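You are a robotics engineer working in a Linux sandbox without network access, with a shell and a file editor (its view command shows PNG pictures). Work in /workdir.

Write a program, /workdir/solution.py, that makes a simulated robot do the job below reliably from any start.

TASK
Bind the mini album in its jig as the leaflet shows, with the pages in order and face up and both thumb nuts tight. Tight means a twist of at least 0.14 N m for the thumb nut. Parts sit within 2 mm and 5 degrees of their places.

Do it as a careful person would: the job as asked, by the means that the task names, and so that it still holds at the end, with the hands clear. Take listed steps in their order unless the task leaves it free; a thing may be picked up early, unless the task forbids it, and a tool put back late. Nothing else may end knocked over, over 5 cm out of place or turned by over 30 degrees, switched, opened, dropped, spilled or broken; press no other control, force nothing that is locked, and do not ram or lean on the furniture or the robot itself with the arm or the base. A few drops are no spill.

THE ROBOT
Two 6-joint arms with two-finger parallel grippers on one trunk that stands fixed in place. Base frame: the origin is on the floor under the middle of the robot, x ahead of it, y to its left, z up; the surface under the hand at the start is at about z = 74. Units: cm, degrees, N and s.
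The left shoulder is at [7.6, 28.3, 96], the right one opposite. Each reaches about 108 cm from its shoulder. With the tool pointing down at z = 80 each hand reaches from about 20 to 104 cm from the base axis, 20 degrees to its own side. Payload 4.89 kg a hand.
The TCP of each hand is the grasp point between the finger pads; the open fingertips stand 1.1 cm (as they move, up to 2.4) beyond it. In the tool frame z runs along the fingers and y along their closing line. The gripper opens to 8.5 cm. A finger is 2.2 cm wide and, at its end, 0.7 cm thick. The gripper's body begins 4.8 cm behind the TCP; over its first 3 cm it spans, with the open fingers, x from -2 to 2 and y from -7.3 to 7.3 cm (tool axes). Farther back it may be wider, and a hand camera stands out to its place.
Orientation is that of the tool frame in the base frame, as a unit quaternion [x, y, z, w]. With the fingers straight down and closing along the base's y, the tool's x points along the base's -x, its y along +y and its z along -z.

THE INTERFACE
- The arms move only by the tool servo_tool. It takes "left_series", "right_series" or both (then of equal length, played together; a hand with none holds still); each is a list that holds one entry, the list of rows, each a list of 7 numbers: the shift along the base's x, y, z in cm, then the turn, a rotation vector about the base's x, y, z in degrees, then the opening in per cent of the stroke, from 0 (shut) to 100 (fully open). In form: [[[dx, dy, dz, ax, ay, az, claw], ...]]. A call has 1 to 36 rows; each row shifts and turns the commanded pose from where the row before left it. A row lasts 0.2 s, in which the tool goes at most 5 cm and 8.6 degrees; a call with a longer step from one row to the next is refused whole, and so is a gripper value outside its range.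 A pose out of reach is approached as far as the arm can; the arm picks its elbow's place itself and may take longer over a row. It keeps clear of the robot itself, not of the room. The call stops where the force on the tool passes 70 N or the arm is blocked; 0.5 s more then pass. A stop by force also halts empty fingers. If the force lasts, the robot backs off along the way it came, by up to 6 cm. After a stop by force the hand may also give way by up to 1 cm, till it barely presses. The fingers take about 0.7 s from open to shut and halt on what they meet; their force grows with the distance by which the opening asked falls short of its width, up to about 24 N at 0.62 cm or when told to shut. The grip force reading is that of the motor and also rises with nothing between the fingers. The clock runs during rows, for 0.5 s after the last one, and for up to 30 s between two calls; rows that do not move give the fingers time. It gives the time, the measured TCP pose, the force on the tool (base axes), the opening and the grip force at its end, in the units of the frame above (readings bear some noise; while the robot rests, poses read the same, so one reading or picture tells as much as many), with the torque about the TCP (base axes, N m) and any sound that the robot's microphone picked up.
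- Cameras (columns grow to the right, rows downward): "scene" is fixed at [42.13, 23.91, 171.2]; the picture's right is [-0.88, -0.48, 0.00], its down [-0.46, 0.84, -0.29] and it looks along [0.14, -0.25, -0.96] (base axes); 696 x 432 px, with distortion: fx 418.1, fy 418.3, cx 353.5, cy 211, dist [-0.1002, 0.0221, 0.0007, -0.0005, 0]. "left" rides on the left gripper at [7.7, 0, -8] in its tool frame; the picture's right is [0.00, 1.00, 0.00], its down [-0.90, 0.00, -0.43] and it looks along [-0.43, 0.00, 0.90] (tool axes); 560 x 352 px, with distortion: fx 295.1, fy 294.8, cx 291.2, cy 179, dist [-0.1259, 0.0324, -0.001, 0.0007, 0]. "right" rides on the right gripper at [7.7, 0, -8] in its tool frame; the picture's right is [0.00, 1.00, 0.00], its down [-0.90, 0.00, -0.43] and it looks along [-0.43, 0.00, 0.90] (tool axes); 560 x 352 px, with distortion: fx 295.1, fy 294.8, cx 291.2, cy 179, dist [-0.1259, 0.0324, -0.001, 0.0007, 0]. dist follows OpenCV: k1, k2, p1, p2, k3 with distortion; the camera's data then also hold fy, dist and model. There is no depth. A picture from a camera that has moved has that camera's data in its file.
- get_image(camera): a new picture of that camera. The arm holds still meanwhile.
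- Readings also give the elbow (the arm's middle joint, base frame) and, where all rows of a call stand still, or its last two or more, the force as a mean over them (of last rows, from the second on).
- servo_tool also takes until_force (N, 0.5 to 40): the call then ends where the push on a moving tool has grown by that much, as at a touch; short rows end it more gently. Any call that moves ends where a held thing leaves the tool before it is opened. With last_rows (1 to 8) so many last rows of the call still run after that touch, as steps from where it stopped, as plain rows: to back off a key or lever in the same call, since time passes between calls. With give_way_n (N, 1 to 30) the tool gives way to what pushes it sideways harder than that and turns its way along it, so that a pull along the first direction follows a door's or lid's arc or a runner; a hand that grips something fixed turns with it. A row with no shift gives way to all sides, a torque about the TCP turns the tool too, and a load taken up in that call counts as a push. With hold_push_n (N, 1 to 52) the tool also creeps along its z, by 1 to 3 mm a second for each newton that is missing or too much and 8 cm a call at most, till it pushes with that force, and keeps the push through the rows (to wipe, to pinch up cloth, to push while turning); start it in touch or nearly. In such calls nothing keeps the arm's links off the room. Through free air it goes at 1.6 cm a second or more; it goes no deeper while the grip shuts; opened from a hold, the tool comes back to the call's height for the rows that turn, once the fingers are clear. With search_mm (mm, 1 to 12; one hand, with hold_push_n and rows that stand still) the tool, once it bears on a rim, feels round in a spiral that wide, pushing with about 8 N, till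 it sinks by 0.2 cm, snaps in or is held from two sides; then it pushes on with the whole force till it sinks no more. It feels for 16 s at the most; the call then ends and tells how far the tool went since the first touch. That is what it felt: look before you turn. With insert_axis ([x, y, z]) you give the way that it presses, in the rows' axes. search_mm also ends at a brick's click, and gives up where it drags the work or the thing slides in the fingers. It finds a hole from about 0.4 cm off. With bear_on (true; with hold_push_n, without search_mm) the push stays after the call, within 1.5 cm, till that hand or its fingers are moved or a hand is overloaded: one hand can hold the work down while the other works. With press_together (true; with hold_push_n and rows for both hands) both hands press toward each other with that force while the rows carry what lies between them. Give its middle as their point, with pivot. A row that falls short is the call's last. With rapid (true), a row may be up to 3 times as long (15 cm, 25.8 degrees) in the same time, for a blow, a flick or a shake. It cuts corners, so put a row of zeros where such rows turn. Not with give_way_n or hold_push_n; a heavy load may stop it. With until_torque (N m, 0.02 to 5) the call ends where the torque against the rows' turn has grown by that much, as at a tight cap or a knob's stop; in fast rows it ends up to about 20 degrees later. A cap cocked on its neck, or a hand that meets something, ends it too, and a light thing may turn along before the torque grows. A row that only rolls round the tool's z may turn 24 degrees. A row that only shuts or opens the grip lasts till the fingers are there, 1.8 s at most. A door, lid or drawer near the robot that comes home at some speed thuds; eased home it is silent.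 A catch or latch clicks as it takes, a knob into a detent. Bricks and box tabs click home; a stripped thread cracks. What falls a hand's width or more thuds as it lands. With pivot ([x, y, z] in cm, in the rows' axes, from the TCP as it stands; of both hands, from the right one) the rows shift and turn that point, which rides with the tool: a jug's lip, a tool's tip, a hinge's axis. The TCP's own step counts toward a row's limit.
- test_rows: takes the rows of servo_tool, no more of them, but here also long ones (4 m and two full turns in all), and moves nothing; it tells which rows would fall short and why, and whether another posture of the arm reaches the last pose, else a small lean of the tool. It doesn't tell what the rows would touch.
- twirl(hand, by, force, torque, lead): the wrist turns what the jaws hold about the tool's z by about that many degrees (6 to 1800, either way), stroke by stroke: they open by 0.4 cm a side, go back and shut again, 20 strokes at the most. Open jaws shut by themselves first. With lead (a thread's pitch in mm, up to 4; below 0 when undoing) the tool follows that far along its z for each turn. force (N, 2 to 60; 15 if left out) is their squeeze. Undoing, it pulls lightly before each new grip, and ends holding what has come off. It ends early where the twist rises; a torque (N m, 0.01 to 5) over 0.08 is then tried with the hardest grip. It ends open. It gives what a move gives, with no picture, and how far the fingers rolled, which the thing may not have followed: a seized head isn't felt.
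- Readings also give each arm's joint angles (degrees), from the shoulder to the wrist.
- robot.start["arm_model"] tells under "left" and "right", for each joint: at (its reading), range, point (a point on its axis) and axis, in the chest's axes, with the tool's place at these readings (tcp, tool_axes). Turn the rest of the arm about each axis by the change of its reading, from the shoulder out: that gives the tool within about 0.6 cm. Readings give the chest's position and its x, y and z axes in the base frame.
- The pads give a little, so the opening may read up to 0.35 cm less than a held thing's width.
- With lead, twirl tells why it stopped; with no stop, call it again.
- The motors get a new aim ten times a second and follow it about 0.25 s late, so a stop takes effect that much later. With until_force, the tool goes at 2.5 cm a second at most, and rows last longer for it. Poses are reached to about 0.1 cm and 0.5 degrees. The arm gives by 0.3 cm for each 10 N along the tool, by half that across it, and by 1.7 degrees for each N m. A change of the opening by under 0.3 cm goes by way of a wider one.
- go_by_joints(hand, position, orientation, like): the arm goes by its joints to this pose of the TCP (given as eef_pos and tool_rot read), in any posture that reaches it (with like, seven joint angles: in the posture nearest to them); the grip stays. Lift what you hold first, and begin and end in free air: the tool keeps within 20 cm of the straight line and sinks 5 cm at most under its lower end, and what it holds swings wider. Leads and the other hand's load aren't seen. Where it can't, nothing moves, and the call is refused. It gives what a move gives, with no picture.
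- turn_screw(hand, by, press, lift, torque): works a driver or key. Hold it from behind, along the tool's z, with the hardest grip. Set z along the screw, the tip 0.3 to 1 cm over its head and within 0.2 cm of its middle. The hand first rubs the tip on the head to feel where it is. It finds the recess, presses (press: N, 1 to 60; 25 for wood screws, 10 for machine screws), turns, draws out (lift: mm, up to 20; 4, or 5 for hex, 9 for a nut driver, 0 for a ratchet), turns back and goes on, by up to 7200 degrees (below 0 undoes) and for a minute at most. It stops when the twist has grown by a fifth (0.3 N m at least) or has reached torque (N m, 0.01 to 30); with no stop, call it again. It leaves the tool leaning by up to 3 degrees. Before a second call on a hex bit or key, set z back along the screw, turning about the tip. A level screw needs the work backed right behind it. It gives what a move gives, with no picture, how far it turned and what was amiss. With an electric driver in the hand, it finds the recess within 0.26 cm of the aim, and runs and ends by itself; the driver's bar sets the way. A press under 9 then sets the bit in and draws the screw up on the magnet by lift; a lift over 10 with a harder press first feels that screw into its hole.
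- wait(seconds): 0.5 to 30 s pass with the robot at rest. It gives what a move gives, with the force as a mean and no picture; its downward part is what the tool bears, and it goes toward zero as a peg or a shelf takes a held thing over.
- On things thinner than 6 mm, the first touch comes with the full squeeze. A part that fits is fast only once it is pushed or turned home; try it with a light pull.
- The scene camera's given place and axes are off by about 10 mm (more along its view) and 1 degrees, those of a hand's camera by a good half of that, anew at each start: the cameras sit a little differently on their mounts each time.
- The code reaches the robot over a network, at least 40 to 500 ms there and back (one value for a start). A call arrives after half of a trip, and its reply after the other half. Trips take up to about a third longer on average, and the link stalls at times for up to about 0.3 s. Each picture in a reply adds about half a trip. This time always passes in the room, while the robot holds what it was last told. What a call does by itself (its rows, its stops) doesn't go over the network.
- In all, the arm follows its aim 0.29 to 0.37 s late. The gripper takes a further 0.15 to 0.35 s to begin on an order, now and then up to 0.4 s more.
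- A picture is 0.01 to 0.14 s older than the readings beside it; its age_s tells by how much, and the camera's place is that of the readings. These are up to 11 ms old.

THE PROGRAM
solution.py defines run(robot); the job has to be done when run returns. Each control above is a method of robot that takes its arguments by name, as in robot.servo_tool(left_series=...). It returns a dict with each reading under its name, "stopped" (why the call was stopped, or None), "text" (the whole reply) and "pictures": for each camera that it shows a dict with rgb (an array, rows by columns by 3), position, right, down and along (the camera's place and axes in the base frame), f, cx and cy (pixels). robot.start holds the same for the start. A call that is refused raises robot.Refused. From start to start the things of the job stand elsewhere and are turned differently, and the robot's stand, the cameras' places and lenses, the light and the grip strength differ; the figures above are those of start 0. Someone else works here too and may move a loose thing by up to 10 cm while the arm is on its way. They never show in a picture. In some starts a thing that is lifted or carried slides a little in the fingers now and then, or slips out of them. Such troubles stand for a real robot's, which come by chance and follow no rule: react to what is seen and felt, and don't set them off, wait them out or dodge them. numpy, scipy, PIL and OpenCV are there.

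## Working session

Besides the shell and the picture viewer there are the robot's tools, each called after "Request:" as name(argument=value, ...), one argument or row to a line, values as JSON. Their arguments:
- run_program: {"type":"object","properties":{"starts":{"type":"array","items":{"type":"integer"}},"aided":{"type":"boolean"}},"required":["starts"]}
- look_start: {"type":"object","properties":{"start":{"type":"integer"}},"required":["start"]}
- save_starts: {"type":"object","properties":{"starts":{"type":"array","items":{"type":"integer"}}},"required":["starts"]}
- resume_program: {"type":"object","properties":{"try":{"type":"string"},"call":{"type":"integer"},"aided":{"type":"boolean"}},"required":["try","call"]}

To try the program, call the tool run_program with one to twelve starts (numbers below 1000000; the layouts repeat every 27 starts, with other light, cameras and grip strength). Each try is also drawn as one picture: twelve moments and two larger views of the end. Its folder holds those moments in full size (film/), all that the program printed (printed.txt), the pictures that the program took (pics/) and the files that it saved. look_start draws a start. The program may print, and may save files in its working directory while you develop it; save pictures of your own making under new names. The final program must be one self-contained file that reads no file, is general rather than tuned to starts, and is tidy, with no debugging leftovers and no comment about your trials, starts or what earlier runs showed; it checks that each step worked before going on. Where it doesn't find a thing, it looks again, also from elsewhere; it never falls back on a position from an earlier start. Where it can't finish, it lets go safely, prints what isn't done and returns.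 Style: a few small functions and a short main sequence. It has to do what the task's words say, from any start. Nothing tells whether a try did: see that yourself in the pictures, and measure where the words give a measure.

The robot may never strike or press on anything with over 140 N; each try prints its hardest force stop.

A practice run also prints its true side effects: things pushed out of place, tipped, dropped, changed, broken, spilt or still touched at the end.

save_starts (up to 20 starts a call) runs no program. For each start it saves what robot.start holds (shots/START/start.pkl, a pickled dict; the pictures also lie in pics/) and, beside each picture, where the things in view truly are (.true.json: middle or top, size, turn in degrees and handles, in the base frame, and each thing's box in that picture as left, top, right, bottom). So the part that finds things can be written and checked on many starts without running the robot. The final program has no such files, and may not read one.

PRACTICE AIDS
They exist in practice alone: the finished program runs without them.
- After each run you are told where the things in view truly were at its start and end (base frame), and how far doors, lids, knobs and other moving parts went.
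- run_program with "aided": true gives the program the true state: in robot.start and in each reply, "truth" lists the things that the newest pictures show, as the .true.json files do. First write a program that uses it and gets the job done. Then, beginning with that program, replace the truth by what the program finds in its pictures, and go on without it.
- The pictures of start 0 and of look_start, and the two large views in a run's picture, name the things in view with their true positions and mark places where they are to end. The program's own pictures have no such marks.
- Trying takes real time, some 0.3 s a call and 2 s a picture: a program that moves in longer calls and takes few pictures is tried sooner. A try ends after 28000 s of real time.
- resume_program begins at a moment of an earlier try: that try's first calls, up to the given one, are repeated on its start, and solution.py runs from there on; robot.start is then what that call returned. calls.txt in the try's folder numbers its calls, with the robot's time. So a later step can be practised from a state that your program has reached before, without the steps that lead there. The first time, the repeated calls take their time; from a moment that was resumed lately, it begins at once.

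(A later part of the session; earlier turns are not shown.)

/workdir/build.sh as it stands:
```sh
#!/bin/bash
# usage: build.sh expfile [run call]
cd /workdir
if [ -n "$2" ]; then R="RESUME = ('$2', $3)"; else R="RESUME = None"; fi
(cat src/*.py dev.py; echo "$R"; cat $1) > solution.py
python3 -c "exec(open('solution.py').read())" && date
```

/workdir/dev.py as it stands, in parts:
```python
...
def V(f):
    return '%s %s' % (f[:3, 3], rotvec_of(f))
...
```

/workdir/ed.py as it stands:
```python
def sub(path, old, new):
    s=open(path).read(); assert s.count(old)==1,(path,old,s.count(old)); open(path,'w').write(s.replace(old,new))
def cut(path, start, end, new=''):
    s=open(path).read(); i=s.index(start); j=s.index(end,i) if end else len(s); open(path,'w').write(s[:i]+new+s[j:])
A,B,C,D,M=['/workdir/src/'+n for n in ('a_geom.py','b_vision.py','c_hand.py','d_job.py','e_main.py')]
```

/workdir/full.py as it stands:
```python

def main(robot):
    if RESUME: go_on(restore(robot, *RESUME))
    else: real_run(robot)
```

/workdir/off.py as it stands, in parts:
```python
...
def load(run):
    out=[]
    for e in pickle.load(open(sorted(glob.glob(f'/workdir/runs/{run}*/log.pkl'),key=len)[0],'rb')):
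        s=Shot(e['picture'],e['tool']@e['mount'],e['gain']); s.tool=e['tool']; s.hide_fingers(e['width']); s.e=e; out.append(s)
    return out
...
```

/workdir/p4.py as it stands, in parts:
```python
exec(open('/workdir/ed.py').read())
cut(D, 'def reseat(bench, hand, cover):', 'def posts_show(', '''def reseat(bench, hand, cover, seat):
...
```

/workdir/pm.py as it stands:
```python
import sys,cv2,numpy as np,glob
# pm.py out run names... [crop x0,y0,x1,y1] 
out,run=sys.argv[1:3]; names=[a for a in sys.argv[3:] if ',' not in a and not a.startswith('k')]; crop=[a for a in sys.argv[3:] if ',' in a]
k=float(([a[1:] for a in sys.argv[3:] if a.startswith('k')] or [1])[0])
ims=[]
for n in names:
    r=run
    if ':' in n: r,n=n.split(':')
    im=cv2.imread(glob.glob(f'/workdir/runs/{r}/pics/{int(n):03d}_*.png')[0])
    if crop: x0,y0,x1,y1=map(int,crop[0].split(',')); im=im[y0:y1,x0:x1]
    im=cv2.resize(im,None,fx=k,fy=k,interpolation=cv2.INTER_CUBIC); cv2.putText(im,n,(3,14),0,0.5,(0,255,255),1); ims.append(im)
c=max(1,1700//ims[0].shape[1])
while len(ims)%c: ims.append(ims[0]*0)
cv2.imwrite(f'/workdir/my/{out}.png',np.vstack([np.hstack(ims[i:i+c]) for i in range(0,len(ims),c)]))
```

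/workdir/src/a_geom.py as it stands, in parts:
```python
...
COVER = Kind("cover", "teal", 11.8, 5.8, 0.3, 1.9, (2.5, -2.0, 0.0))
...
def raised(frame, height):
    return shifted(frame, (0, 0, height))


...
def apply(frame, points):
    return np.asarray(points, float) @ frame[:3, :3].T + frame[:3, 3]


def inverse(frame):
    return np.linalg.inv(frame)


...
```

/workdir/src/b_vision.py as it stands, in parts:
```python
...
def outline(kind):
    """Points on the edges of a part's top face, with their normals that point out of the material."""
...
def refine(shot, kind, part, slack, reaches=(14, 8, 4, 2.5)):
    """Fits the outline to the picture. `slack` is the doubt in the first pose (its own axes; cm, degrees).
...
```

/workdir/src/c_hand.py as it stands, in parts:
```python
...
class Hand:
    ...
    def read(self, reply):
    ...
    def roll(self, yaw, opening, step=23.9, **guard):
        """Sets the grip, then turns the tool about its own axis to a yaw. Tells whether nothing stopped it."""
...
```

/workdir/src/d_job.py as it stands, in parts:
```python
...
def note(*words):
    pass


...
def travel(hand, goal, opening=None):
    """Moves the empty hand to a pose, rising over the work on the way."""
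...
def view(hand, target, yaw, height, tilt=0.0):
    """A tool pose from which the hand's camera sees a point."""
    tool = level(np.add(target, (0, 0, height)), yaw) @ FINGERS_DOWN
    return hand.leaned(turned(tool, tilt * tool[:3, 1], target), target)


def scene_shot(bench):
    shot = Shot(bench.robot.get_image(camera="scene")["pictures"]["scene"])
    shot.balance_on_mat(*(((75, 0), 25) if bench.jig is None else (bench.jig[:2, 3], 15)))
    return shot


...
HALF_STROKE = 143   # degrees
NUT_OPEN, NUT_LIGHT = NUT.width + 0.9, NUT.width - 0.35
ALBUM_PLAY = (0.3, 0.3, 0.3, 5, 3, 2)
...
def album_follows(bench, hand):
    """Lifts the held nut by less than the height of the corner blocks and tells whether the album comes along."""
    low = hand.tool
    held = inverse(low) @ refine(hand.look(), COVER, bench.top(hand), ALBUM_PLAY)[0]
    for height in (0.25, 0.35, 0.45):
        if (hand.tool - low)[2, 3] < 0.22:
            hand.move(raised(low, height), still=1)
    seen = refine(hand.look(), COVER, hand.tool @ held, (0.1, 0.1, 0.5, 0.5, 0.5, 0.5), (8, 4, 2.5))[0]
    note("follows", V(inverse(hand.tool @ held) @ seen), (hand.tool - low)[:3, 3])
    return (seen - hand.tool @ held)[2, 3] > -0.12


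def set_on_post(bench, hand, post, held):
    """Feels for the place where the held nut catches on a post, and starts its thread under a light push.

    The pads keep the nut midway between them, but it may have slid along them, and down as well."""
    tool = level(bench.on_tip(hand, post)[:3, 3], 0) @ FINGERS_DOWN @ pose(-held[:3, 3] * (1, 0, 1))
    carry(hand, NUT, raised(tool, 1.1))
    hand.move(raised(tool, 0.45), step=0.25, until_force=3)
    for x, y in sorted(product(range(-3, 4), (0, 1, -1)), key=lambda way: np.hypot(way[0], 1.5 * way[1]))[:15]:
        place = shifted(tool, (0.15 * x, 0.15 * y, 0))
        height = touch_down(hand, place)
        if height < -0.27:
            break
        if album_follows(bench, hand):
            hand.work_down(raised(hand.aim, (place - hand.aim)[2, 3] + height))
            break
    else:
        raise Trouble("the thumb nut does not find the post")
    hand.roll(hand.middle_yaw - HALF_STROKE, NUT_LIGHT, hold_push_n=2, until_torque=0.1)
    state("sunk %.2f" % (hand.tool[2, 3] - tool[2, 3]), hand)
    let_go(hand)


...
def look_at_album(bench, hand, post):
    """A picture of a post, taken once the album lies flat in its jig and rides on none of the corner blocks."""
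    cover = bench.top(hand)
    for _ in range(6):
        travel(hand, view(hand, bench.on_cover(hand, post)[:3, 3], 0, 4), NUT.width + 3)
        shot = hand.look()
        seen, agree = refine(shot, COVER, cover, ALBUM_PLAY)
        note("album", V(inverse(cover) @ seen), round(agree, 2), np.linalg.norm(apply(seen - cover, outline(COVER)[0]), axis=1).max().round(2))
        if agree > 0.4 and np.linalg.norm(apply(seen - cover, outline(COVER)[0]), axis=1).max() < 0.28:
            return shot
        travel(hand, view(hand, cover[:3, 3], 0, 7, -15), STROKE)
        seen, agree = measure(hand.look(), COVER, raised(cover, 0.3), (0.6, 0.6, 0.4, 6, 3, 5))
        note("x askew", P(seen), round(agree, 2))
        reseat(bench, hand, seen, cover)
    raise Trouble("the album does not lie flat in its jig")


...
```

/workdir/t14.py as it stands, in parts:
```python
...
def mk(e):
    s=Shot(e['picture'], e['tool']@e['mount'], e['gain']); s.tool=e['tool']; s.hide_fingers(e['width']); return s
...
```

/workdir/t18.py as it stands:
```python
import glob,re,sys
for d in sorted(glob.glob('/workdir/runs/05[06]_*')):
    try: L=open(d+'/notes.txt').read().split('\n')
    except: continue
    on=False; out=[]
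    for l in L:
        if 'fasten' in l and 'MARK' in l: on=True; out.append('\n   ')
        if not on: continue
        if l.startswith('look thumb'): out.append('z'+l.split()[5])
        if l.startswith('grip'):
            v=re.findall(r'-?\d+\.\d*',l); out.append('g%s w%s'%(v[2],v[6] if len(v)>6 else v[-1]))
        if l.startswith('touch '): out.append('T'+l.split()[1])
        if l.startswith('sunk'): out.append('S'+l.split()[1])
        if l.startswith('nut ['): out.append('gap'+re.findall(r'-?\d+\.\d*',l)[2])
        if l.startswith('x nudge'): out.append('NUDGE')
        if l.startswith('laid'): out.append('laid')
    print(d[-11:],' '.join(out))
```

View /workdir/my/a.png

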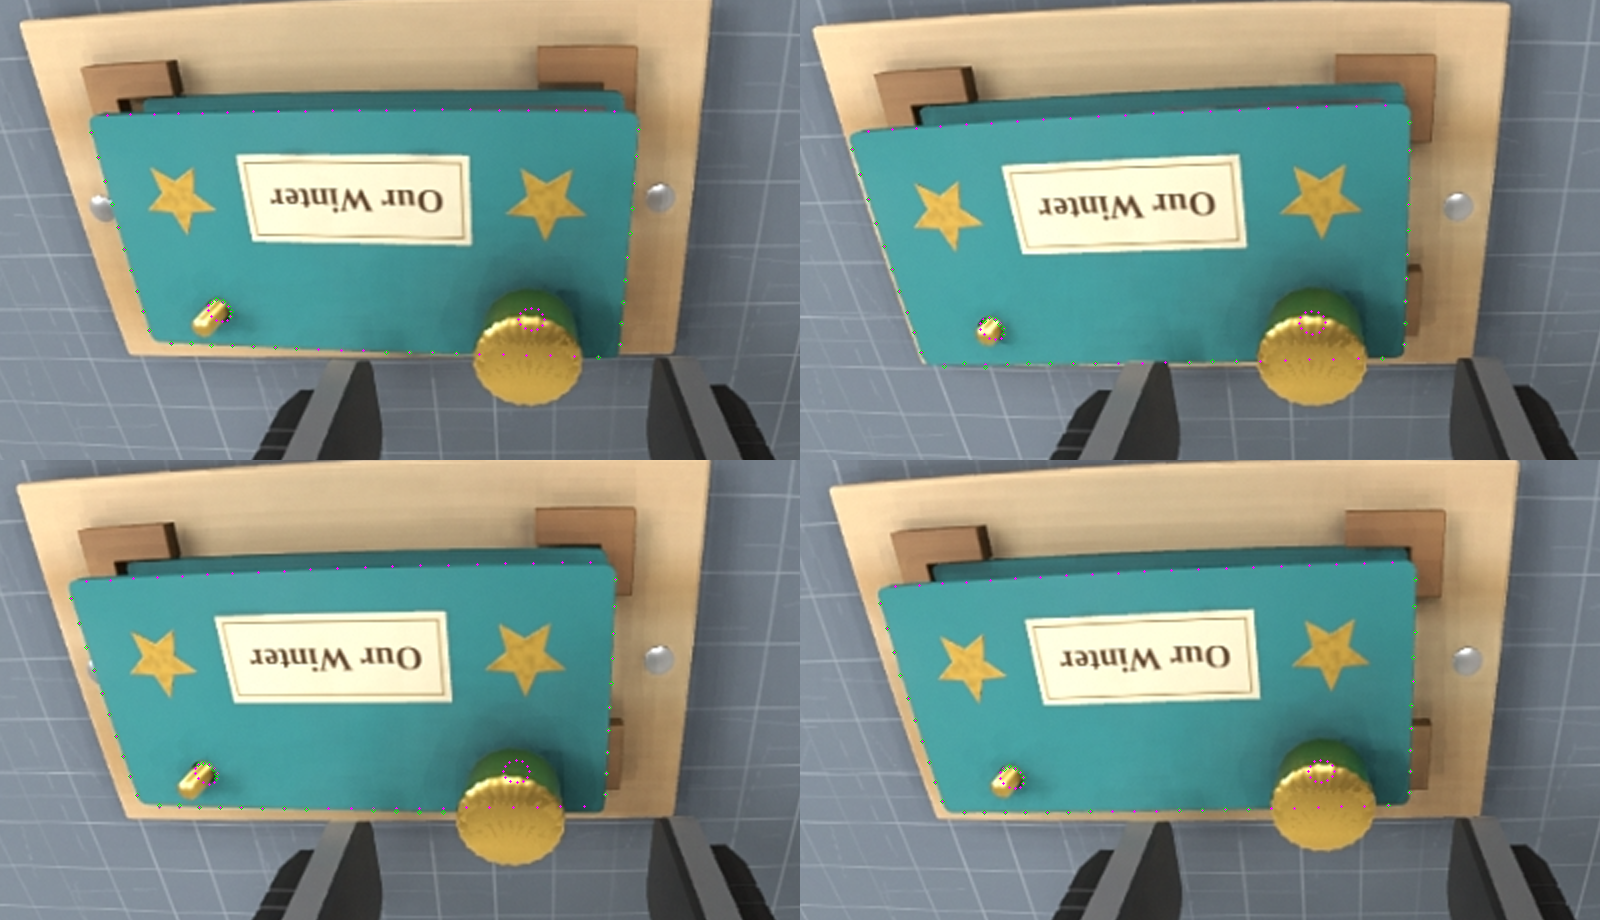

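```bash
cd /workdir && cat > p5.py <<'E'
exec(open('/workdir/ed.py').read())
sub(D, '[2, 3] > -0.12', '[2, 3] > -0.15')
sub(D, '''    hand.roll(hand.middle_yaw - HALF_STROKE, NUT_LIGHT, hold_push_n=2, until_torque=0.1)''', '''    hand.roll(-60, NUT_LIGHT, hold_push_n=2, until_torque=0.1)''')
sub(D, '''    for _ in range(6):
        travel(hand, view(hand, bench.on_cover''', '''    for attempt in range(6):
        travel(hand, view(hand, bench.on_cover''')
cut(D, '        note("album", V(inverse(cover) @ seen), round(agree, 2)', '            return shot', '''        misses = np.linalg.norm(apply(seen - cover, outline(COVER)[0]) * (0.6, 0.6, 1), axis=1)
        note("album", V(inverse(cover) @ seen), round(agree, 2), misses.max().round(2))
        if agree > 0.35 and misses.max() < 0.2 + 0.03 * attempt:
''')
E
python3 p5.py && cat > t22.py <<'E'
from t14 import *
v=[]
for r in sorted(glob.glob('runs/056*')):
    L=pickle.load(open(r+'/log.pkl','rb')); S=pickle.loads(list(pickle.load(open(r+'/snaps.pkl','rb')).values())[0])
    o=[]
    for e in L:
        if e['who']=='look_at_album':
            cover=raised(S['board'][int(e['side']=='left')],2.0)
            seen,a=refine(mk(e),COVER,cover,ALBUM_PLAY)
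            o.append('%.2f/%.2f'%(a,np.linalg.norm(apply(seen - cover, outline(COVER)[0]) * (0.6, 0.6, 1), axis=1).max()))
    print(r[-2:],*o)
E
python3 t22.py; ./build.sh full.py
```

```text
63 0.78/0.06 0.78/0.05 0.54/0.06 0.54/0.06
64 0.76/0.11 0.75/0.07 0.51/0.05 0.52/0.07
65 0.73/0.09 0.75/0.08 0.54/0.09 0.53/0.08
66 0.76/0.15 0.75/0.10 0.53/0.12 0.54/0.10
67 0.76/0.74 0.69/0.66 0.75/0.66 0.74/0.66
68 0.78/0.07 0.76/0.09 0.53/0.05 0.54/0.10
69 0.75/0.06 0.74/0.08 0.51/0.06 0.53/0.04
70 0.80/0.09 0.80/0.08 0.55/0.05 0.57/0.06
71 0.79/0.74 0.75/0.07 0.75/0.08 0.36/0.48 0.29/0.62 0.18/0.66 0.55/0.81 0.57/0.72 0.55/0.66
73 0.78/0.07 0.74/0.11 0.56/0.08 0.56/0.09
74 0.80/0.06 0.76/0.08 0.55/0.10 0.56/0.09
75 0.78/0.07 0.78/0.06 0.53/0.08 0.52/0.07
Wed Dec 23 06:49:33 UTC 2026
```

Request:
run_program(
  starts=[76,77,78,79,80,81,82,83,84,85,86,94],
)

```text
start 76: the program ran to its end; ended at 659 s after 355 calls; force stops 0; side effects: none; picture: runs/060_start76/film.png
truly, at the start (base frame, cm): album page middle [69.1, -22.9, 75.4], turned -93.0 degrees; spacer strip middle [95.4, 29.8, 75.3], turned -90.0 degrees; album page middle [88.1, 29.7, 75.4], turned -90.0 degrees; spacer strip middle [86.6, -23.9, 75.3], turned -93.0 degrees; album page middle [71.3, 29.7, 75.4], turned -90.0 degrees; spacer strip middle [91.9, -24.2, 75.3], turned -93.0 degrees; album page middle [79.7, 29.7, 75.3], turned -90.0 degrees; album cover middle [78.1, -23.4, 75.3], turned -93.0 degrees; thumb nut middle [71.2, 13.5, 74.7], turned -137.0 degrees; thumb nut middle [92.8, 3.7, 74.7], turned -37.0 degrees; ribbed rest middle [82.6, 29.7, 74.6], turned -90.0 degrees; album back board middle [81.1, 3.0, 76.8], turned -90.0 degrees; ribbed rest middle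 [80.1, -23.5, 74.6], turned -93.0 degrees
truly, at the end (base frame, cm): album page middle [81.2, 3.0, 75.7], turned -90.0 degrees; album page middle [81.2, 3.0, 76.2], turned -90.0 degrees; album page middle [81.2, 3.0, 76.7], turned -90.0 degrees; album cover middle [81.1, 3.1, 77.4], turned -90.0 degrees; thumb nut middle [83.0, -0.8, 78.2], turned -130.0 degrees; thumb nut middle [83.0, 6.8, 78.2], turned -38.0 degrees; ribbed rest middle [80.1, -23.5, 74.6], turned -93.0 degrees; ribbed rest middle [82.6, 29.7, 74.6], turned -90.0 degrees; clock tower middle [71.7, -64.0, 76.0], turned -90.0 degrees; house roof middle [83.7, -60.5, 77.9], turned -90.0 degrees
The album is bound and both thumb nuts are tight.

start 77: the program ran to its end; ended at 719 s after 367 calls; force stops 0; side effects: none; picture: runs/060_start77/film.png
truly, at the start (base frame, cm): album page middle [79.5, -19.9, 75.4], turned -90.0 degrees; spacer strip middle [100.0, 30.1, 75.3], turned -107.0 degrees; album page middle [93.0, 32.2, 75.4], turned -107.0 degrees; spacer strip middle [97.0, -20.0, 75.3], turned -90.0 degrees; album page middle [76.9, 37.1, 75.4], turned -107.0 degrees; spacer strip middle [102.3, -20.0, 75.3], turned -90.0 degrees; album page middle [85.0, 34.7, 75.3], turned -107.0 degrees; album cover middle [88.5, -19.9, 75.3], turned -90.0 degrees; thumb nut middle [69.7, 9.8, 74.7], turned 46.0 degrees; thumb nut middle [78.5, -7.0, 74.7], turned 79.0 degrees; ribbed rest middle [87.7, 33.8, 74.6], turned -107.0 degrees
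truly, at the end (base frame, cm): album page middle [86.2, 7.9, 75.7], turned -90.0 degrees; album page middle [86.2, 8.0, 76.2], turned -90.0 degrees; album page middle [86.2, 8.0, 76.7], turned -90.0 degrees; album cover middle [86.1, 7.9, 77.4], turned -89.0 degrees; thumb nut middle [88.0, 4.2, 78.2], turned 50.0 degrees; thumb nut middle [88.0, 11.8, 78.2], turned 92.0 degrees; clock tower middle [76.7, -59.0, 76.0], turned -90.0 degrees; ribbed rest middle [88.1, 33.7, 74.6], turned -107.0 degrees; tower spire middle [75.2, -67.5, 76.5], turned -90.0 degrees
The album is bound and both thumb nuts are tight.

start 78: the program ran to its end; ended at 720 s after 365 calls; force stops 0; side effects: none; picture: runs/060_start78/film.png
truly, at the start (base frame, cm): album page middle [75.1, -22.1, 75.4], turned -88.0 degrees; spacer strip middle [96.3, 30.5, 75.3], turned -76.0 degrees; album page middle [89.3, 28.8, 75.4], turned -76.0 degrees; spacer strip middle [92.6, -21.6, 75.3], turned -88.0 degrees; album page middle [73.0, 24.6, 75.4], turned -76.0 degrees; spacer strip middle [97.9, -21.5, 75.3], turned -88.0 degrees; album page middle [81.1, 26.7, 75.3], turned -76.0 degrees; album cover middle [84.1, -21.9, 75.3], turned -88.0 degrees; thumb nut middle [71.2, -7.3, 74.7], turned -169.0 degrees; thumb nut middle [99.6, -7.9, 74.7], turned -13.0 degrees; ribbed rest middle [83.9, 27.4, 74.6], turned -76.0 degrees; ribbed rest middle [86.1, -21.8, 74.6], turned -88.0 degrees; album back board middle [81.1, 3.0, 76.8], turned -90.0 degrees
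truly, at the end (base frame, cm): album page middle [81.2, 3.0, 75.7], turned -89.0 degrees; album page middle [81.2, 3.0, 76.2], turned -89.0 degrees; album page middle [81.2, 3.0, 76.7], turned -89.0 degrees; album cover middle [81.1, 3.0, 77.4], turned -89.0 degrees; thumb nut middle [83.0, 6.8, 78.2], turned -154.0 degrees; thumb nut middle [83.0, -0.8, 78.2], turned -38.0 degrees; ribbed rest middle [83.9, 27.4, 74.6], turned -76.0 degrees; clock tower middle [71.7, -64.0, 76.0], turned -90.0 degrees; ribbed rest middle [86.1, -21.8, 74.6], turned -88.0 degrees; house roof middle [83.7, -60.5, 77.9], turned -90.0 degrees
The album is bound and both thumb nuts are tight.

start 79: the program ran to its end; ended at 589 s after 325 calls; force stops 0; side effects: none; picture: runs/060_start79/film.png
truly, at the start (base frame, cm): album page middle [54.0, -26.3, 75.4], turned -100.0 degrees; spacer strip middle [82.6, 25.5, 75.3], turned -88.0 degrees; album page middle [75.3, 25.2, 75.4], turned -88.0 degrees; spacer strip middle [71.3, -29.4, 75.3], turned -100.0 degrees; album page middle [58.5, 24.4, 75.4], turned -88.0 degrees; spacer strip middle [76.5, -30.3, 75.3], turned -100.0 degrees; album page middle [66.9, 24.8, 75.3], turned -88.0 degrees; album cover middle [62.9, -27.9, 75.3], turned -100.0 degrees; thumb nut middle [76.6, -9.1, 74.7], turned -120.0 degrees; thumb nut middle [58.2, 8.1, 74.7], turned -6.0 degrees; ribbed rest middle [64.9, -28.3, 74.6], turned -100.0 degrees; album back board middle [66.1, -2.0, 76.8], turned -90.0 degrees; ribbed rest middle [69.8, 24.9, 74.6], turned -88.0 degrees
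truly, at the end (base frame, cm): album page middle [66.2, -2.0, 75.7], turned -90.0 degrees; album page middle [66.2, -2.0, 76.2], turned -90.0 degrees; album page middle [66.2, -2.1, 76.7], turned -90.0 degrees; album cover middle [66.1, -2.0, 77.4], turned -89.0 degrees; thumb nut middle [68.0, -5.8, 78.2], turned -159.0 degrees; thumb nut middle [68.0, 1.8, 78.2], turned 3.0 degrees; ribbed rest middle [64.9, -28.3, 74.6], turned -100.0 degrees; ribbed rest middle [69.8, 24.9, 74.6], turned -88.0 degrees; house roof middle [68.7, -65.5, 77.9], turned -90.0 degrees; clock tower middle [56.7, -69.0, 76.0], turned -90.0 degrees; album back board middle [66.1, -2.0, 76.8], turned -90.0 degrees
The album is bound and both thumb nuts are tight.

start 80: the program ran to its end; ended at 704 s after 501 calls; force stops 0; side effects: none; picture: runs/060_start80/film.png
truly, at the start (base frame, cm): album page middle [80.1, -22.9, 75.4], turned -91.0 degrees; spacer strip middle [97.7, 24.9, 75.3], turned -101.0 degrees; album page middle [90.5, 26.3, 75.4], turned -101.0 degrees; spacer strip middle [97.6, -23.1, 75.3], turned -91.0 degrees; album page middle [74.0, 29.4, 75.4], turned -101.0 degrees; spacer strip middle [102.9, -23.2, 75.3], turned -91.0 degrees; album page middle [82.3, 27.8, 75.3], turned -101.0 degrees; album cover middle [89.1, -23.0, 75.3], turned -91.0 degrees; thumb nut middle [76.3, -5.3, 74.7], turned -129.0 degrees; thumb nut middle [71.2, -0.6, 74.7], turned -32.0 degrees; ribbed rest middle [85.1, 27.3, 74.6], turned -101.0 degrees; album back board middle [86.1, 3.0, 76.8], turned -90.0 degrees; ribbed rest middle [91.1, -23.1, 74.6], turned -91.0 degrees
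truly, at the end (base frame, cm): album page middle [86.2, 3.0, 75.7], turned -90.0 degrees; album page middle [86.2, 3.0, 76.2], turned -89.0 degrees; album page middle [86.3, 3.1, 76.7], turned -91.0 degrees; album cover middle [86.2, 3.0, 77.4], turned -90.0 degrees; thumb nut middle [77.5, -4.5, 74.7], turned -124.0 degrees; thumb nut middle [77.0, -1.9, 74.7], turned -38.0 degrees; ribbed rest middle [85.1, 27.3, 74.6], turned -101.0 degrees; clock tower middle [76.7, -64.0, 76.0], turned -90.0 degrees
Stopped because no thumb nut got onto the post. Not done: thumb nut, thumb nut.

start 81: the program ran to its end; ended at 543 s after 301 calls; force stops 0; side effects: none; picture: runs/060_start81/film.png
truly, at the start (base frame, cm): album page middle [54.5, -22.5, 75.4], turned -83.0 degrees; spacer strip middle [75.6, 15.8, 75.3], turned -106.0 degrees; album page middle [68.6, 17.9, 75.4], turned -106.0 degrees; spacer strip middle [71.9, -20.2, 75.3], turned -83.0 degrees; album page middle [52.5, 22.7, 75.4], turned -106.0 degrees; spacer strip middle [77.1, -19.5, 75.3], turned -83.0 degrees; album page middle [60.6, 20.3, 75.3], turned -106.0 degrees; album cover middle [63.4, -21.3, 75.3], turned -83.0 degrees; thumb nut middle [84.6, 25.1, 74.7], turned 131.0 degrees; thumb nut middle [79.4, -4.0, 74.7], turned -101.0 degrees; album back board middle [66.1, -2.0, 76.8], turned -90.0 degrees; ribbed rest middle [63.3, 19.5, 74.6], turned -106.0 degrees; ribbed rest middle [65.4, -21.0, 74.6], turned -83.0 degrees
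truly, at the end (base frame, cm): album page middle [66.2, -2.0, 75.7], turned -90.0 degrees; album page middle [66.2, -2.0, 76.2], turned -90.0 degrees; album page middle [66.2, -2.0, 76.7], turned -90.0 degrees; album cover middle [66.1, -2.0, 77.4], turned -90.0 degrees; thumb nut middle [68.0, 1.8, 78.2], turned 124.0 degrees; thumb nut middle [68.0, -5.8, 78.2], turned -141.0 degrees; ribbed rest middle [63.3, 19.5, 74.6], turned -106.0 degrees; ribbed rest middle [65.4, -21.0, 74.6], turned -83.0 degrees; house roof middle [68.7, -65.5, 77.9], turned -90.0 degrees; clock tower middle [56.7, -69.0, 76.0], turned -90.0 degrees; album back board middle [66.1, -2.0, 76.8], turned -90.0 degrees
The album is bound and both thumb nuts are tight.

start 82: the program ran to its end; ended at 53 s after 36 calls; force stops 0; side effects: none; picture: runs/060_start82/film.png
truly, at the start (base frame, cm): album page middle [73.8, -18.6, 75.4], turned -90.0 degrees; spacer strip middle [97.8, 34.1, 75.3], turned -74.0 degrees; album page middle [90.8, 32.0, 75.4], turned -74.0 degrees; spacer strip middle [91.3, -18.5, 75.3], turned -90.0 degrees; album page middle [74.7, 27.3, 75.4], turned -74.0 degrees; spacer strip middle [96.6, -18.5, 75.3], turned -90.0 degrees; album page middle [82.8, 29.7, 75.3], turned -74.0 degrees; album cover middle [82.8, -18.6, 75.3], turned -90.0 degrees; thumb nut middle [98.6, 4.9, 74.7], turned -148.0 degrees; thumb nut middle [65.8, -7.3, 74.7], turned 1.0 degrees; album back board middle [81.1, 3.0, 76.8], turned -90.0 degrees; ribbed rest middle [84.8, -18.5, 74.6], turned -90.0 degrees; ribbed rest middle [85.5, 30.5, 74.6], turned -74.0 degrees
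truly, at the end (base frame, cm): album page middle [73.8, -18.6, 75.4], turned -90.0 degrees; spacer strip middle [97.8, 34.1, 75.3], turned -74.0 degrees; album page middle [90.8, 32.0, 75.4], turned -74.0 degrees; spacer strip middle [91.3, -18.5, 75.3], turned -90.0 degrees; album page middle [74.7, 27.3, 75.4], turned -74.0 degrees; spacer strip middle [96.6, -18.5, 75.3], turned -90.0 degrees; album page middle [82.8, 29.7, 75.3], turned -74.0 degrees; album cover middle [82.8, -18.6, 75.3], turned -90.0 degrees; thumb nut middle [98.6, 4.9, 74.7], turned -148.0 degrees; thumb nut middle [65.8, -7.3, 74.7], turned 1.0 degrees; clock tower middle [71.7, -64.0, 76.0], turned -90.0 degrees; ribbed rest middle [85.5, 30.5, 74.6], turned -74.0 degrees; ribbed rest middle [84.8, -18.5, 74.6], turned -90.0 degrees; house roof middle [83.7, -60.5, 77.9], turned -90.0 degrees
Stopped because the left camera could not measure the jig. Not done: red page, spacer strip, yellow page, spacer strip, blue page, spacer strip, pink page, cover, thumb nut, thumb nut.

start 83: the program ran to its end; ended at 638 s after 322 calls; force stops 0; side effects: none; picture: runs/060_start83/film.png
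truly, at the start (base frame, cm): album page middle [66.5, -27.0, 75.4], turned -96.0 degrees; spacer strip middle [86.9, 22.4, 75.3], turned -97.0 degrees; album page middle [79.7, 23.3, 75.4], turned -97.0 degrees; spacer strip middle [83.9, -28.9, 75.3], turned -96.0 degrees; album page middle [63.0, 25.5, 75.4], turned -97.0 degrees; spacer strip middle [89.1, -29.5, 75.3], turned -96.0 degrees; album page middle [71.3, 24.4, 75.3], turned -97.0 degrees; album cover middle [75.4, -28.0, 75.3], turned -96.0 degrees; thumb nut middle [82.8, 12.6, 74.7], turned -169.0 degrees; thumb nut middle [87.0, 4.5, 74.7], turned 103.0 degrees; ribbed rest middle [74.2, 24.0, 74.6], turned -97.0 degrees; album back board middle [76.1, -2.0, 76.8], turned -90.0 degrees; ribbed rest middle [77.4, -28.2, 74.6], turned -96.0 degrees
truly, at the end (base frame, cm): album page middle [76.2, -2.1, 75.7], turned -89.0 degrees; album page middle [76.2, -2.0, 76.2], turned -90.0 degrees; album page middle [76.2, -2.0, 76.7], turned -89.0 degrees; album cover middle [76.1, -2.0, 77.4], turned -89.0 degrees; thumb nut middle [78.0, -5.8, 78.2], turned -163.0 degrees; thumb nut middle [78.0, 1.8, 78.2], turned 107.0 degrees; ribbed rest middle [74.2, 24.0, 74.6], turned -97.0 degrees; ribbed rest middle [77.4, -28.2, 74.6], turned -96.0 degrees; clock tower middle [66.7, -69.0, 76.0], turned -90.0 degrees; house roof middle [78.7, -65.5, 77.9], turned -90.0 degrees
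The album is bound and both thumb nuts are tight.

start 84: the program ran to its end; ended at 873 s after 450 calls; force stops 0; side effects: none; picture: runs/060_start84/film.png
truly, at the start (base frame, cm): album page middle [66.3, -25.1, 75.4], turned -108.0 degrees; spacer strip middle [92.9, 20.5, 75.3], turned -94.0 degrees; album page middle [85.7, 21.0, 75.4], turned -94.0 degrees; spacer strip middle [83.0, -30.5, 75.3], turned -108.0 degrees; album page middle [68.9, 22.3, 75.4], turned -94.0 degrees; spacer strip middle [88.1, -32.1, 75.3], turned -108.0 degrees; album page middle [77.3, 21.7, 75.3], turned -94.0 degrees; album cover middle [74.9, -27.9, 75.3], turned -108.0 degrees; thumb nut middle [82.0, 10.4, 74.7], turned 80.0 degrees; thumb nut middle [82.1, -14.4, 74.7], turned 72.0 degrees; ribbed rest middle [76.8, -28.5, 74.6], turned -108.0 degrees; ribbed rest middle [80.2, 21.4, 74.6], turned -94.0 degrees; album back board middle [76.1, -2.0, 76.8], turned -90.0 degrees
truly, at the end (base frame, cm): album page middle [76.2, -2.0, 75.7], turned -90.0 degrees; album page middle [76.2, -2.1, 76.2], turned -90.0 degrees; album page middle [76.2, -2.0, 76.7], turned -91.0 degrees; album cover middle [76.2, -2.0, 77.4], turned -90.0 degrees; thumb nut middle [78.0, 1.8, 78.2], turned 79.0 degrees; thumb nut middle [78.0, -5.8, 78.2], turned 31.0 degrees; ribbed rest middle [76.8, -28.5, 74.6], turned -108.0 degrees; ribbed rest middle [80.2, 21.4, 74.6], turned -94.0 degrees; clock tower middle [66.7, -69.0, 76.0], turned -90.0 degrees; house roof middle [78.7, -65.5, 77.9], turned -90.0 degrees
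The album is bound and both thumb nuts are tight.

start 85: the program ran to its end; ended at 640 s after 341 calls; force stops 0; side effects: none; picture: runs/060_start85/film.png
truly, at the start (base frame, cm): album page middle [61.6, -23.6, 75.4], turned -95.0 degrees; spacer strip middle [85.4, 28.9, 75.3], turned -86.0 degrees; album page middle [78.1, 28.4, 75.4], turned -86.0 degrees; spacer strip middle [79.0, -25.0, 75.3], turned -95.0 degrees; album page middle [61.3, 27.3, 75.4], turned -86.0 degrees; spacer strip middle [84.3, -25.4, 75.3], turned -95.0 degrees; album page middle [69.7, 27.9, 75.3], turned -86.0 degrees; album cover middle [70.5, -24.3, 75.3], turned -95.0 degrees; thumb nut middle [80.3, 4.8, 74.7], turned -20.0 degrees; thumb nut middle [87.6, 1.8, 74.7], turned 154.0 degrees; album back board middle [71.1, 3.0, 76.8], turned -90.0 degrees; ribbed rest middle [72.5, -24.5, 74.6], turned -95.0 degrees; ribbed rest middle [72.6, 28.1, 74.6], turned -86.0 degrees
truly, at the end (base frame, cm): album page middle [71.2, 3.0, 75.7], turned -90.0 degrees; album page middle [71.2, 3.0, 76.2], turned -90.0 degrees; album page middle [71.2, 3.0, 76.7], turned -90.0 degrees; album cover middle [71.1, 3.0, 77.4], turned -90.0 degrees; thumb nut middle [73.0, 6.8, 78.2], turned -15.0 degrees; thumb nut middle [73.0, -0.8, 78.2], turned 140.0 degrees; ribbed rest middle [72.6, 28.1, 74.6], turned -86.0 degrees; ribbed rest middle [72.5, -24.5, 74.6], turned -95.0 degrees; clock tower middle [61.7, -64.0, 76.0], turned -90.0 degrees; house roof middle [73.7, -60.5, 77.9], turned -90.0 degrees; tower spire middle [60.2, -72.5, 76.5], turned -90.0 degrees; album back board middle [71.1, 3.0, 76.8], turned -90.0 degrees
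The album is bound and both thumb nuts are tight.

start 86: the program ran to its end; ended at 601 s after 340 calls; force stops 0; side effects: none; picture: runs/060_start86/film.png
truly, at the start (base frame, cm): album page middle [72.3, -26.6, 75.4], turned -87.0 degrees; spacer strip middle [90.9, 29.5, 75.3], turned -71.0 degrees; album page middle [84.0, 27.2, 75.4], turned -71.0 degrees; spacer strip middle [89.7, -25.8, 75.3], turned -87.0 degrees; album page middle [68.1, 21.8, 75.4], turned -71.0 degrees; spacer strip middle [95.0, -25.5, 75.3], turned -87.0 degrees; album page middle [76.0, 24.5, 75.3], turned -71.0 degrees; album cover middle [81.3, -26.2, 75.3], turned -87.0 degrees; thumb nut middle [76.7, -15.6, 74.7], turned 103.0 degrees; thumb nut middle [94.9, -0.2, 74.7], turned 160.0 degrees; ribbed rest middle [83.3, -26.1, 74.6], turned -87.0 degrees; album back board middle [81.1, -2.0, 76.8], turned -90.0 degrees; ribbed rest middle [78.8, 25.4, 74.6], turned -71.0 degrees
truly, at the end (base frame, cm): album page middle [81.1, -2.0, 75.7], turned -90.0 degrees; album page middle [81.2, -2.0, 76.2], turned -90.0 degrees; album page middle [81.2, -2.0, 76.7], turned -90.0 degrees; album cover middle [81.1, -2.0, 77.4], turned -89.0 degrees; thumb nut middle [83.0, -5.8, 78.2], turned 61.0 degrees; thumb nut middle [83.0, 1.8, 78.2], turned 118.0 degrees; ribbed rest middle [78.8, 25.4, 74.6], turned -71.0 degrees; ribbed rest middle [83.3, -26.1, 74.6], turned -87.0 degrees; clock tower middle [71.7, -69.0, 76.0], turned -90.0 degrees
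The album is bound and both thumb nuts are tight.

start 94: the program ran to its end; ended at 659 s after 369 calls; force stops 0; side effects: none; picture: runs/060_start94/film.png
truly, at the start (base frame, cm): album page middle [66.1, -18.6, 75.4], turned -112.0 degrees; spacer strip middle [88.0, 28.2, 75.3], turned -66.0 degrees; album page middle [81.3, 25.3, 75.4], turned -66.0 degrees; spacer strip middle [82.3, -25.1, 75.3], turned -112.0 degrees; album page middle [65.9, 18.5, 75.4], turned -66.0 degrees; spacer strip middle [87.3, -27.1, 75.3], turned -112.0 degrees; album page middle [73.6, 21.9, 75.3], turned -66.0 degrees; album cover middle [74.5, -22.0, 75.3], turned -112.0 degrees; thumb nut middle [87.7, -0.8, 74.7], turned -33.0 degrees; thumb nut middle [90.9, 6.2, 74.7], turned 141.0 degrees; ribbed rest middle [76.3, -22.7, 74.6], turned -112.0 degrees; ribbed rest middle [76.3, 23.0, 74.6], turned -66.0 degrees; album back board middle [76.1, -2.0, 76.8], turned -90.0 degrees
truly, at the end (base frame, cm): album page middle [76.2, -2.0, 75.7], turned -90.0 degrees; album page middle [76.2, -2.0, 76.2], turned -90.0 degrees; album page middle [76.2, -2.0, 76.7], turned -90.0 degrees; album cover middle [76.1, -1.9, 77.4], turned -90.0 degrees; thumb nut middle [78.0, -5.8, 78.2], turned -76.0 degrees; thumb nut middle [78.0, 1.8, 78.2], turned 142.0 degrees; ribbed rest middle [76.3, 23.0, 74.6], turned -66.0 degrees; ribbed rest middle [76.3, -22.7, 74.6], turned -112.0 degrees; clock tower middle [66.7, -69.0, 76.0], turned -90.0 degrees; house roof middle [78.7, -65.5, 77.9], turned -90.0 degrees
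The album is bound and both thumb nuts are tight.
```

```bash
cd /workdir && awk '/fasten 0/{f=1} f' runs/060_start80/notes.txt | grep -v "^above\|^hole" | cut -c1-130 | head -40; cat runs/060_start82/notes.txt; ls runs/060_start82/pics | grep png | tr '\n' ' '; sed -i 's/05\[06\]_/06*_/' t18.py; python3 t18.py | cut -c1-150
```

```text
MARK 221 fasten 0 t=363 cpu=24
album [-0.1   0.05  0.01] [-0.01 -0.16 -0.24] 0.9 0.08
look thumb nut [71.20 -0.56 75.36 | -0.0 t0.0] 1.0 0.99
grip [71.3  -0.46 76.81] F [-0.26  0.1   0.22] w 1.44 
TROUBLE the grip on the thumb nut failed
album [-0.05  0.16  0.14] [-0.57  0.03 -0.01] 0.96 0.2
nut [0. 0. 0.] [ 0.  0. -0.] 0.0 [0.17] [0.17 0.2  0.2 ]
album [-0.08  0.15  0.12] [-0.65  0.03 -0.16] 0.98 0.19
look thumb nut [76.70 -2.14 75.38 | 0.0 t0.0] 0.96 0.94
touch [76.75 -2.1  77.67] F [-0.5  0.5  0.5] w 3.52 stopped in row 6 (left hand): the force on the tool changed by as much as was 
touch again [76.79 -2.06 77.68] F [ 0.1  0.  -0.3] w 2.85 stopped in row 3 (left hand): the force on the tool changed by as much a
grip [76.78 -2.08 77.8 ] F [-0.28 -0.31  1.81] w 1.41 
TROUBLE the grip on the thumb nut failed
album [-0.02  0.13  0.1 ] [-0.72  0.2  -0.03] 0.98 0.17
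nut [0. 0. 0.] [ 0.  0. -0.] 0.0 [0.18] [0.18 0.19 0.19]
album [-0.05  0.13  0.08] [-0.72  0.11 -0.08] 0.92 0.16
look thumb nut [76.77 -2.04 75.40 | 0.0 t0.0] 0.96 0.97
touch [76.87 -2.08 77.71] F [-1.2  0.8  1.5] w 3.55 stopped in row 6 (left hand): the force on the tool changed by as much as was 
touch again [76.85 -2.08 77.75] F [-0.5 -0.1 -0.1] w 2.85 stopped in row 3 (left hand): the force on the tool changed by as much a
grip [76.83 -2.07 77.81] F [-0.37 -0.21  1.08] w 1.44 
TROUBLE the grip on the thumb nut failed
album [-0.05  0.13  0.12] [-0.59 -0.   -0.03] 0.98 0.17
nut [0. 0. 0.] [ 0.  0. -0.] 0.0 [0.16] [0.16 0.19 0.21]
album [-0.07  0.16  0.07] [-0.48  0.1  -0.01] 0.98 0.15
look thumb nut [76.87 -2.02 75.25 | -0.0 t0.0] 0.96 0.96
touch [76.74 -1.86 77.7 ] F [ 0.2 -0.4  1.2] w 3.47 stopped in row 6 (left hand): the force on the tool changed by as much as was 
touch again [76.83 -1.94 77.66] F [1.2 0.9 0.3] w 2.8 stopped in row 3 (left hand): the force on the tool changed by as much as wa
grip [76.84 -1.96 77.79] F [-0.38 -0.11  2.32] w 1.39 
TROUBLE the grip on the thumb nut failed
album [-0.03  0.14  0.1 ] [-0.63  0.01 -0.09] 0.96 0.16
nut [0. 0. 0.] [ 0.  0. -0.] 0.0 [0.18] [0.18 0.19 0.21]
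album [-0.04  0.14  0.12] [-0.56  0.14  0.03] 0.96 0.18
look thumb nut [76.89 -2.00 75.35 | 0.0 t0.0] 0.96 0.97
touch [76.88 -2.01 77.7 ] F [-0.2  0.4  0.7] w 3.5 stopped in row 6 (left hand): the force on the tool changed by as much as was a
touch again [76.87 -2.01 77.74] F [0.2 0.  0.5] w 2.78 stopped in row 3 (left hand): the force on the tool changed by as much as w
grip [76.86 -2.02 77.8 ] F [-0.01 -0.08  1.3 ] w 1.43 
TROUBLE the grip on the thumb nut failed
album [-0.02  0.14  0.11] [-0.72 -0.11 -0.08] 0.98 0.18
nut [0. 0. 0.] [ 0.  0. -0.] 0.0 [0.18] [0.18 0.2  0.21]
album [-0.07  0.15  0.12] [-0.51  0.1   0.06] 0.96 0.18

000_left.png 000_right.png 000_scene.png 001_scene.png 005_left.png 007_left.png 010_left.png 012_left.png 015_left.png 017_left.png 020_left.png 022_left.png 025_left.png 027_left.png 030_left.png 032_left.png 034_left.png 037_left.png 040_left.png 042_left.png 060_start76 
    z75.24 g76.75 w2.18 laid z75.25 g76.67 w2.16 T-0.38 S-0.41 gap0.52 gap-0.04 
    z75.31 g76.79 w2.16 T-0.20 S-0.42 gap0.43 gap-0.08
060_start77 
    z75.31 g76.6 w2.16 T-0.38 S-0.40 gap0.36 gap-0.03 
    z75.34 g76.65 w2.16 T-0.43 S-0.45 gap0.43 gap-0.05
060_start78 
    z75.11 g76.86 w2.22 laid z75.37 g76.78 w1.36 gap0. z75.31 g76.8 w2.16 T-0.41 S-0.43 gap0.48 gap-0.03 
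    z75.30 g76.78 w2.16 T-0.42 S-0.45 gap0.4 gap-0.07
060_start79 
    z75.25 g76.7 w2.16 T-0.40 S-0.41 gap0.47 gap-0.08 
    z75.30 g76.8 w2.22 T-0.42 S-0.44 gap0.46 gap-0.06
060_start80 
    z75.36 g76.81 w1.44 gap0. z75.38 T[76.75 Tagain g77.8 w1.41 gap0. z75.40 T[76.87 Tagain g77.81 w1.44 gap0. z75.25 T[76.74 Tagain g77.79 w1.39 gap0
060_start81 
    z75.23 g76.68 w2.17 T-0.39 S-0.40 gap0.4 gap-0.12 
    z75.30 g76.82 w2.22 T-0.41 S-0.43 gap0.35 gap-0.04
060_start82 
060_start83 
    z75.47 g76.85 w2.19 T-0.38 S-0.40 gap0.4 gap-0.06 
    z75.19 g76.73 w2.16 T-0.41 S-0.44 gap0.37 gap-0.07
060_start84 
    z75.37 g76.79 w1.43 gap0. z75.29 T[77.53 Tagain g76.86 w2.15 T-0.42 S-0.43 gap0.36 gap-0.1 
    z75.32 g76.81 w2.22 T-0.39 S-0.40 gap0.34 gap0.
060_start85 
    z75.32 g76.53 w2.19 T-0.42 S-0.44 gap0.33 gap-0.01 
    z75.29 g76.71 w1.41 gap0. z75.27 g76.72 w2.17 T-0.40 S-0.42 gap0.4 gap-0.04
060_start86 
    z75.16 g76.89 w2.17 laid z75.14 g76.79 w2.19 T-0.41 S-0.42 gap0.37 gap-0.08 
    z75.14 g76.83 w2.18 T-0.18 S-0.42 gap0.36 gap-0.03
060_start94 
    z75.38 g76.68 w2.16 laid z75.35 g76.87 w2.15 T-0.43 S-0.46 gap0.57 gap-0.02 
    z75.29 g76.8 w2.14 laid z75.32 g76.91 w2.2 T-0.40 S-0.44 gap0.38 gap-0.03
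```

```bash
cd /workdir && python3 pm.py a 060_start82 1 5 7 10 12 15 17 20 22 k0.8 2>&1 | tail -1; python3 pm.py a 060_start82 5 7 10 12 15 17 20 22 25 k1; python3 - <<'E'
import pickle
L=pickle.load(open('/workdir/runs/060_start80/log.pkl','rb'))
import cv2,numpy as np
ims=[e['picture']['rgb'][...,::-1] for e in L if e['who']=='locate_nut'][:6]
cv2.imwrite('/workdir/my/b.png',np.vstack([np.hstack(ims[:3]),np.hstack(ims[3:6])]))
E
```

```text
ValueError: all the input array dimensions except for the concatenation axis must match exactly, but along dimension 0, the array at index 0 has size 346 and the array at index 1 has size 282
```

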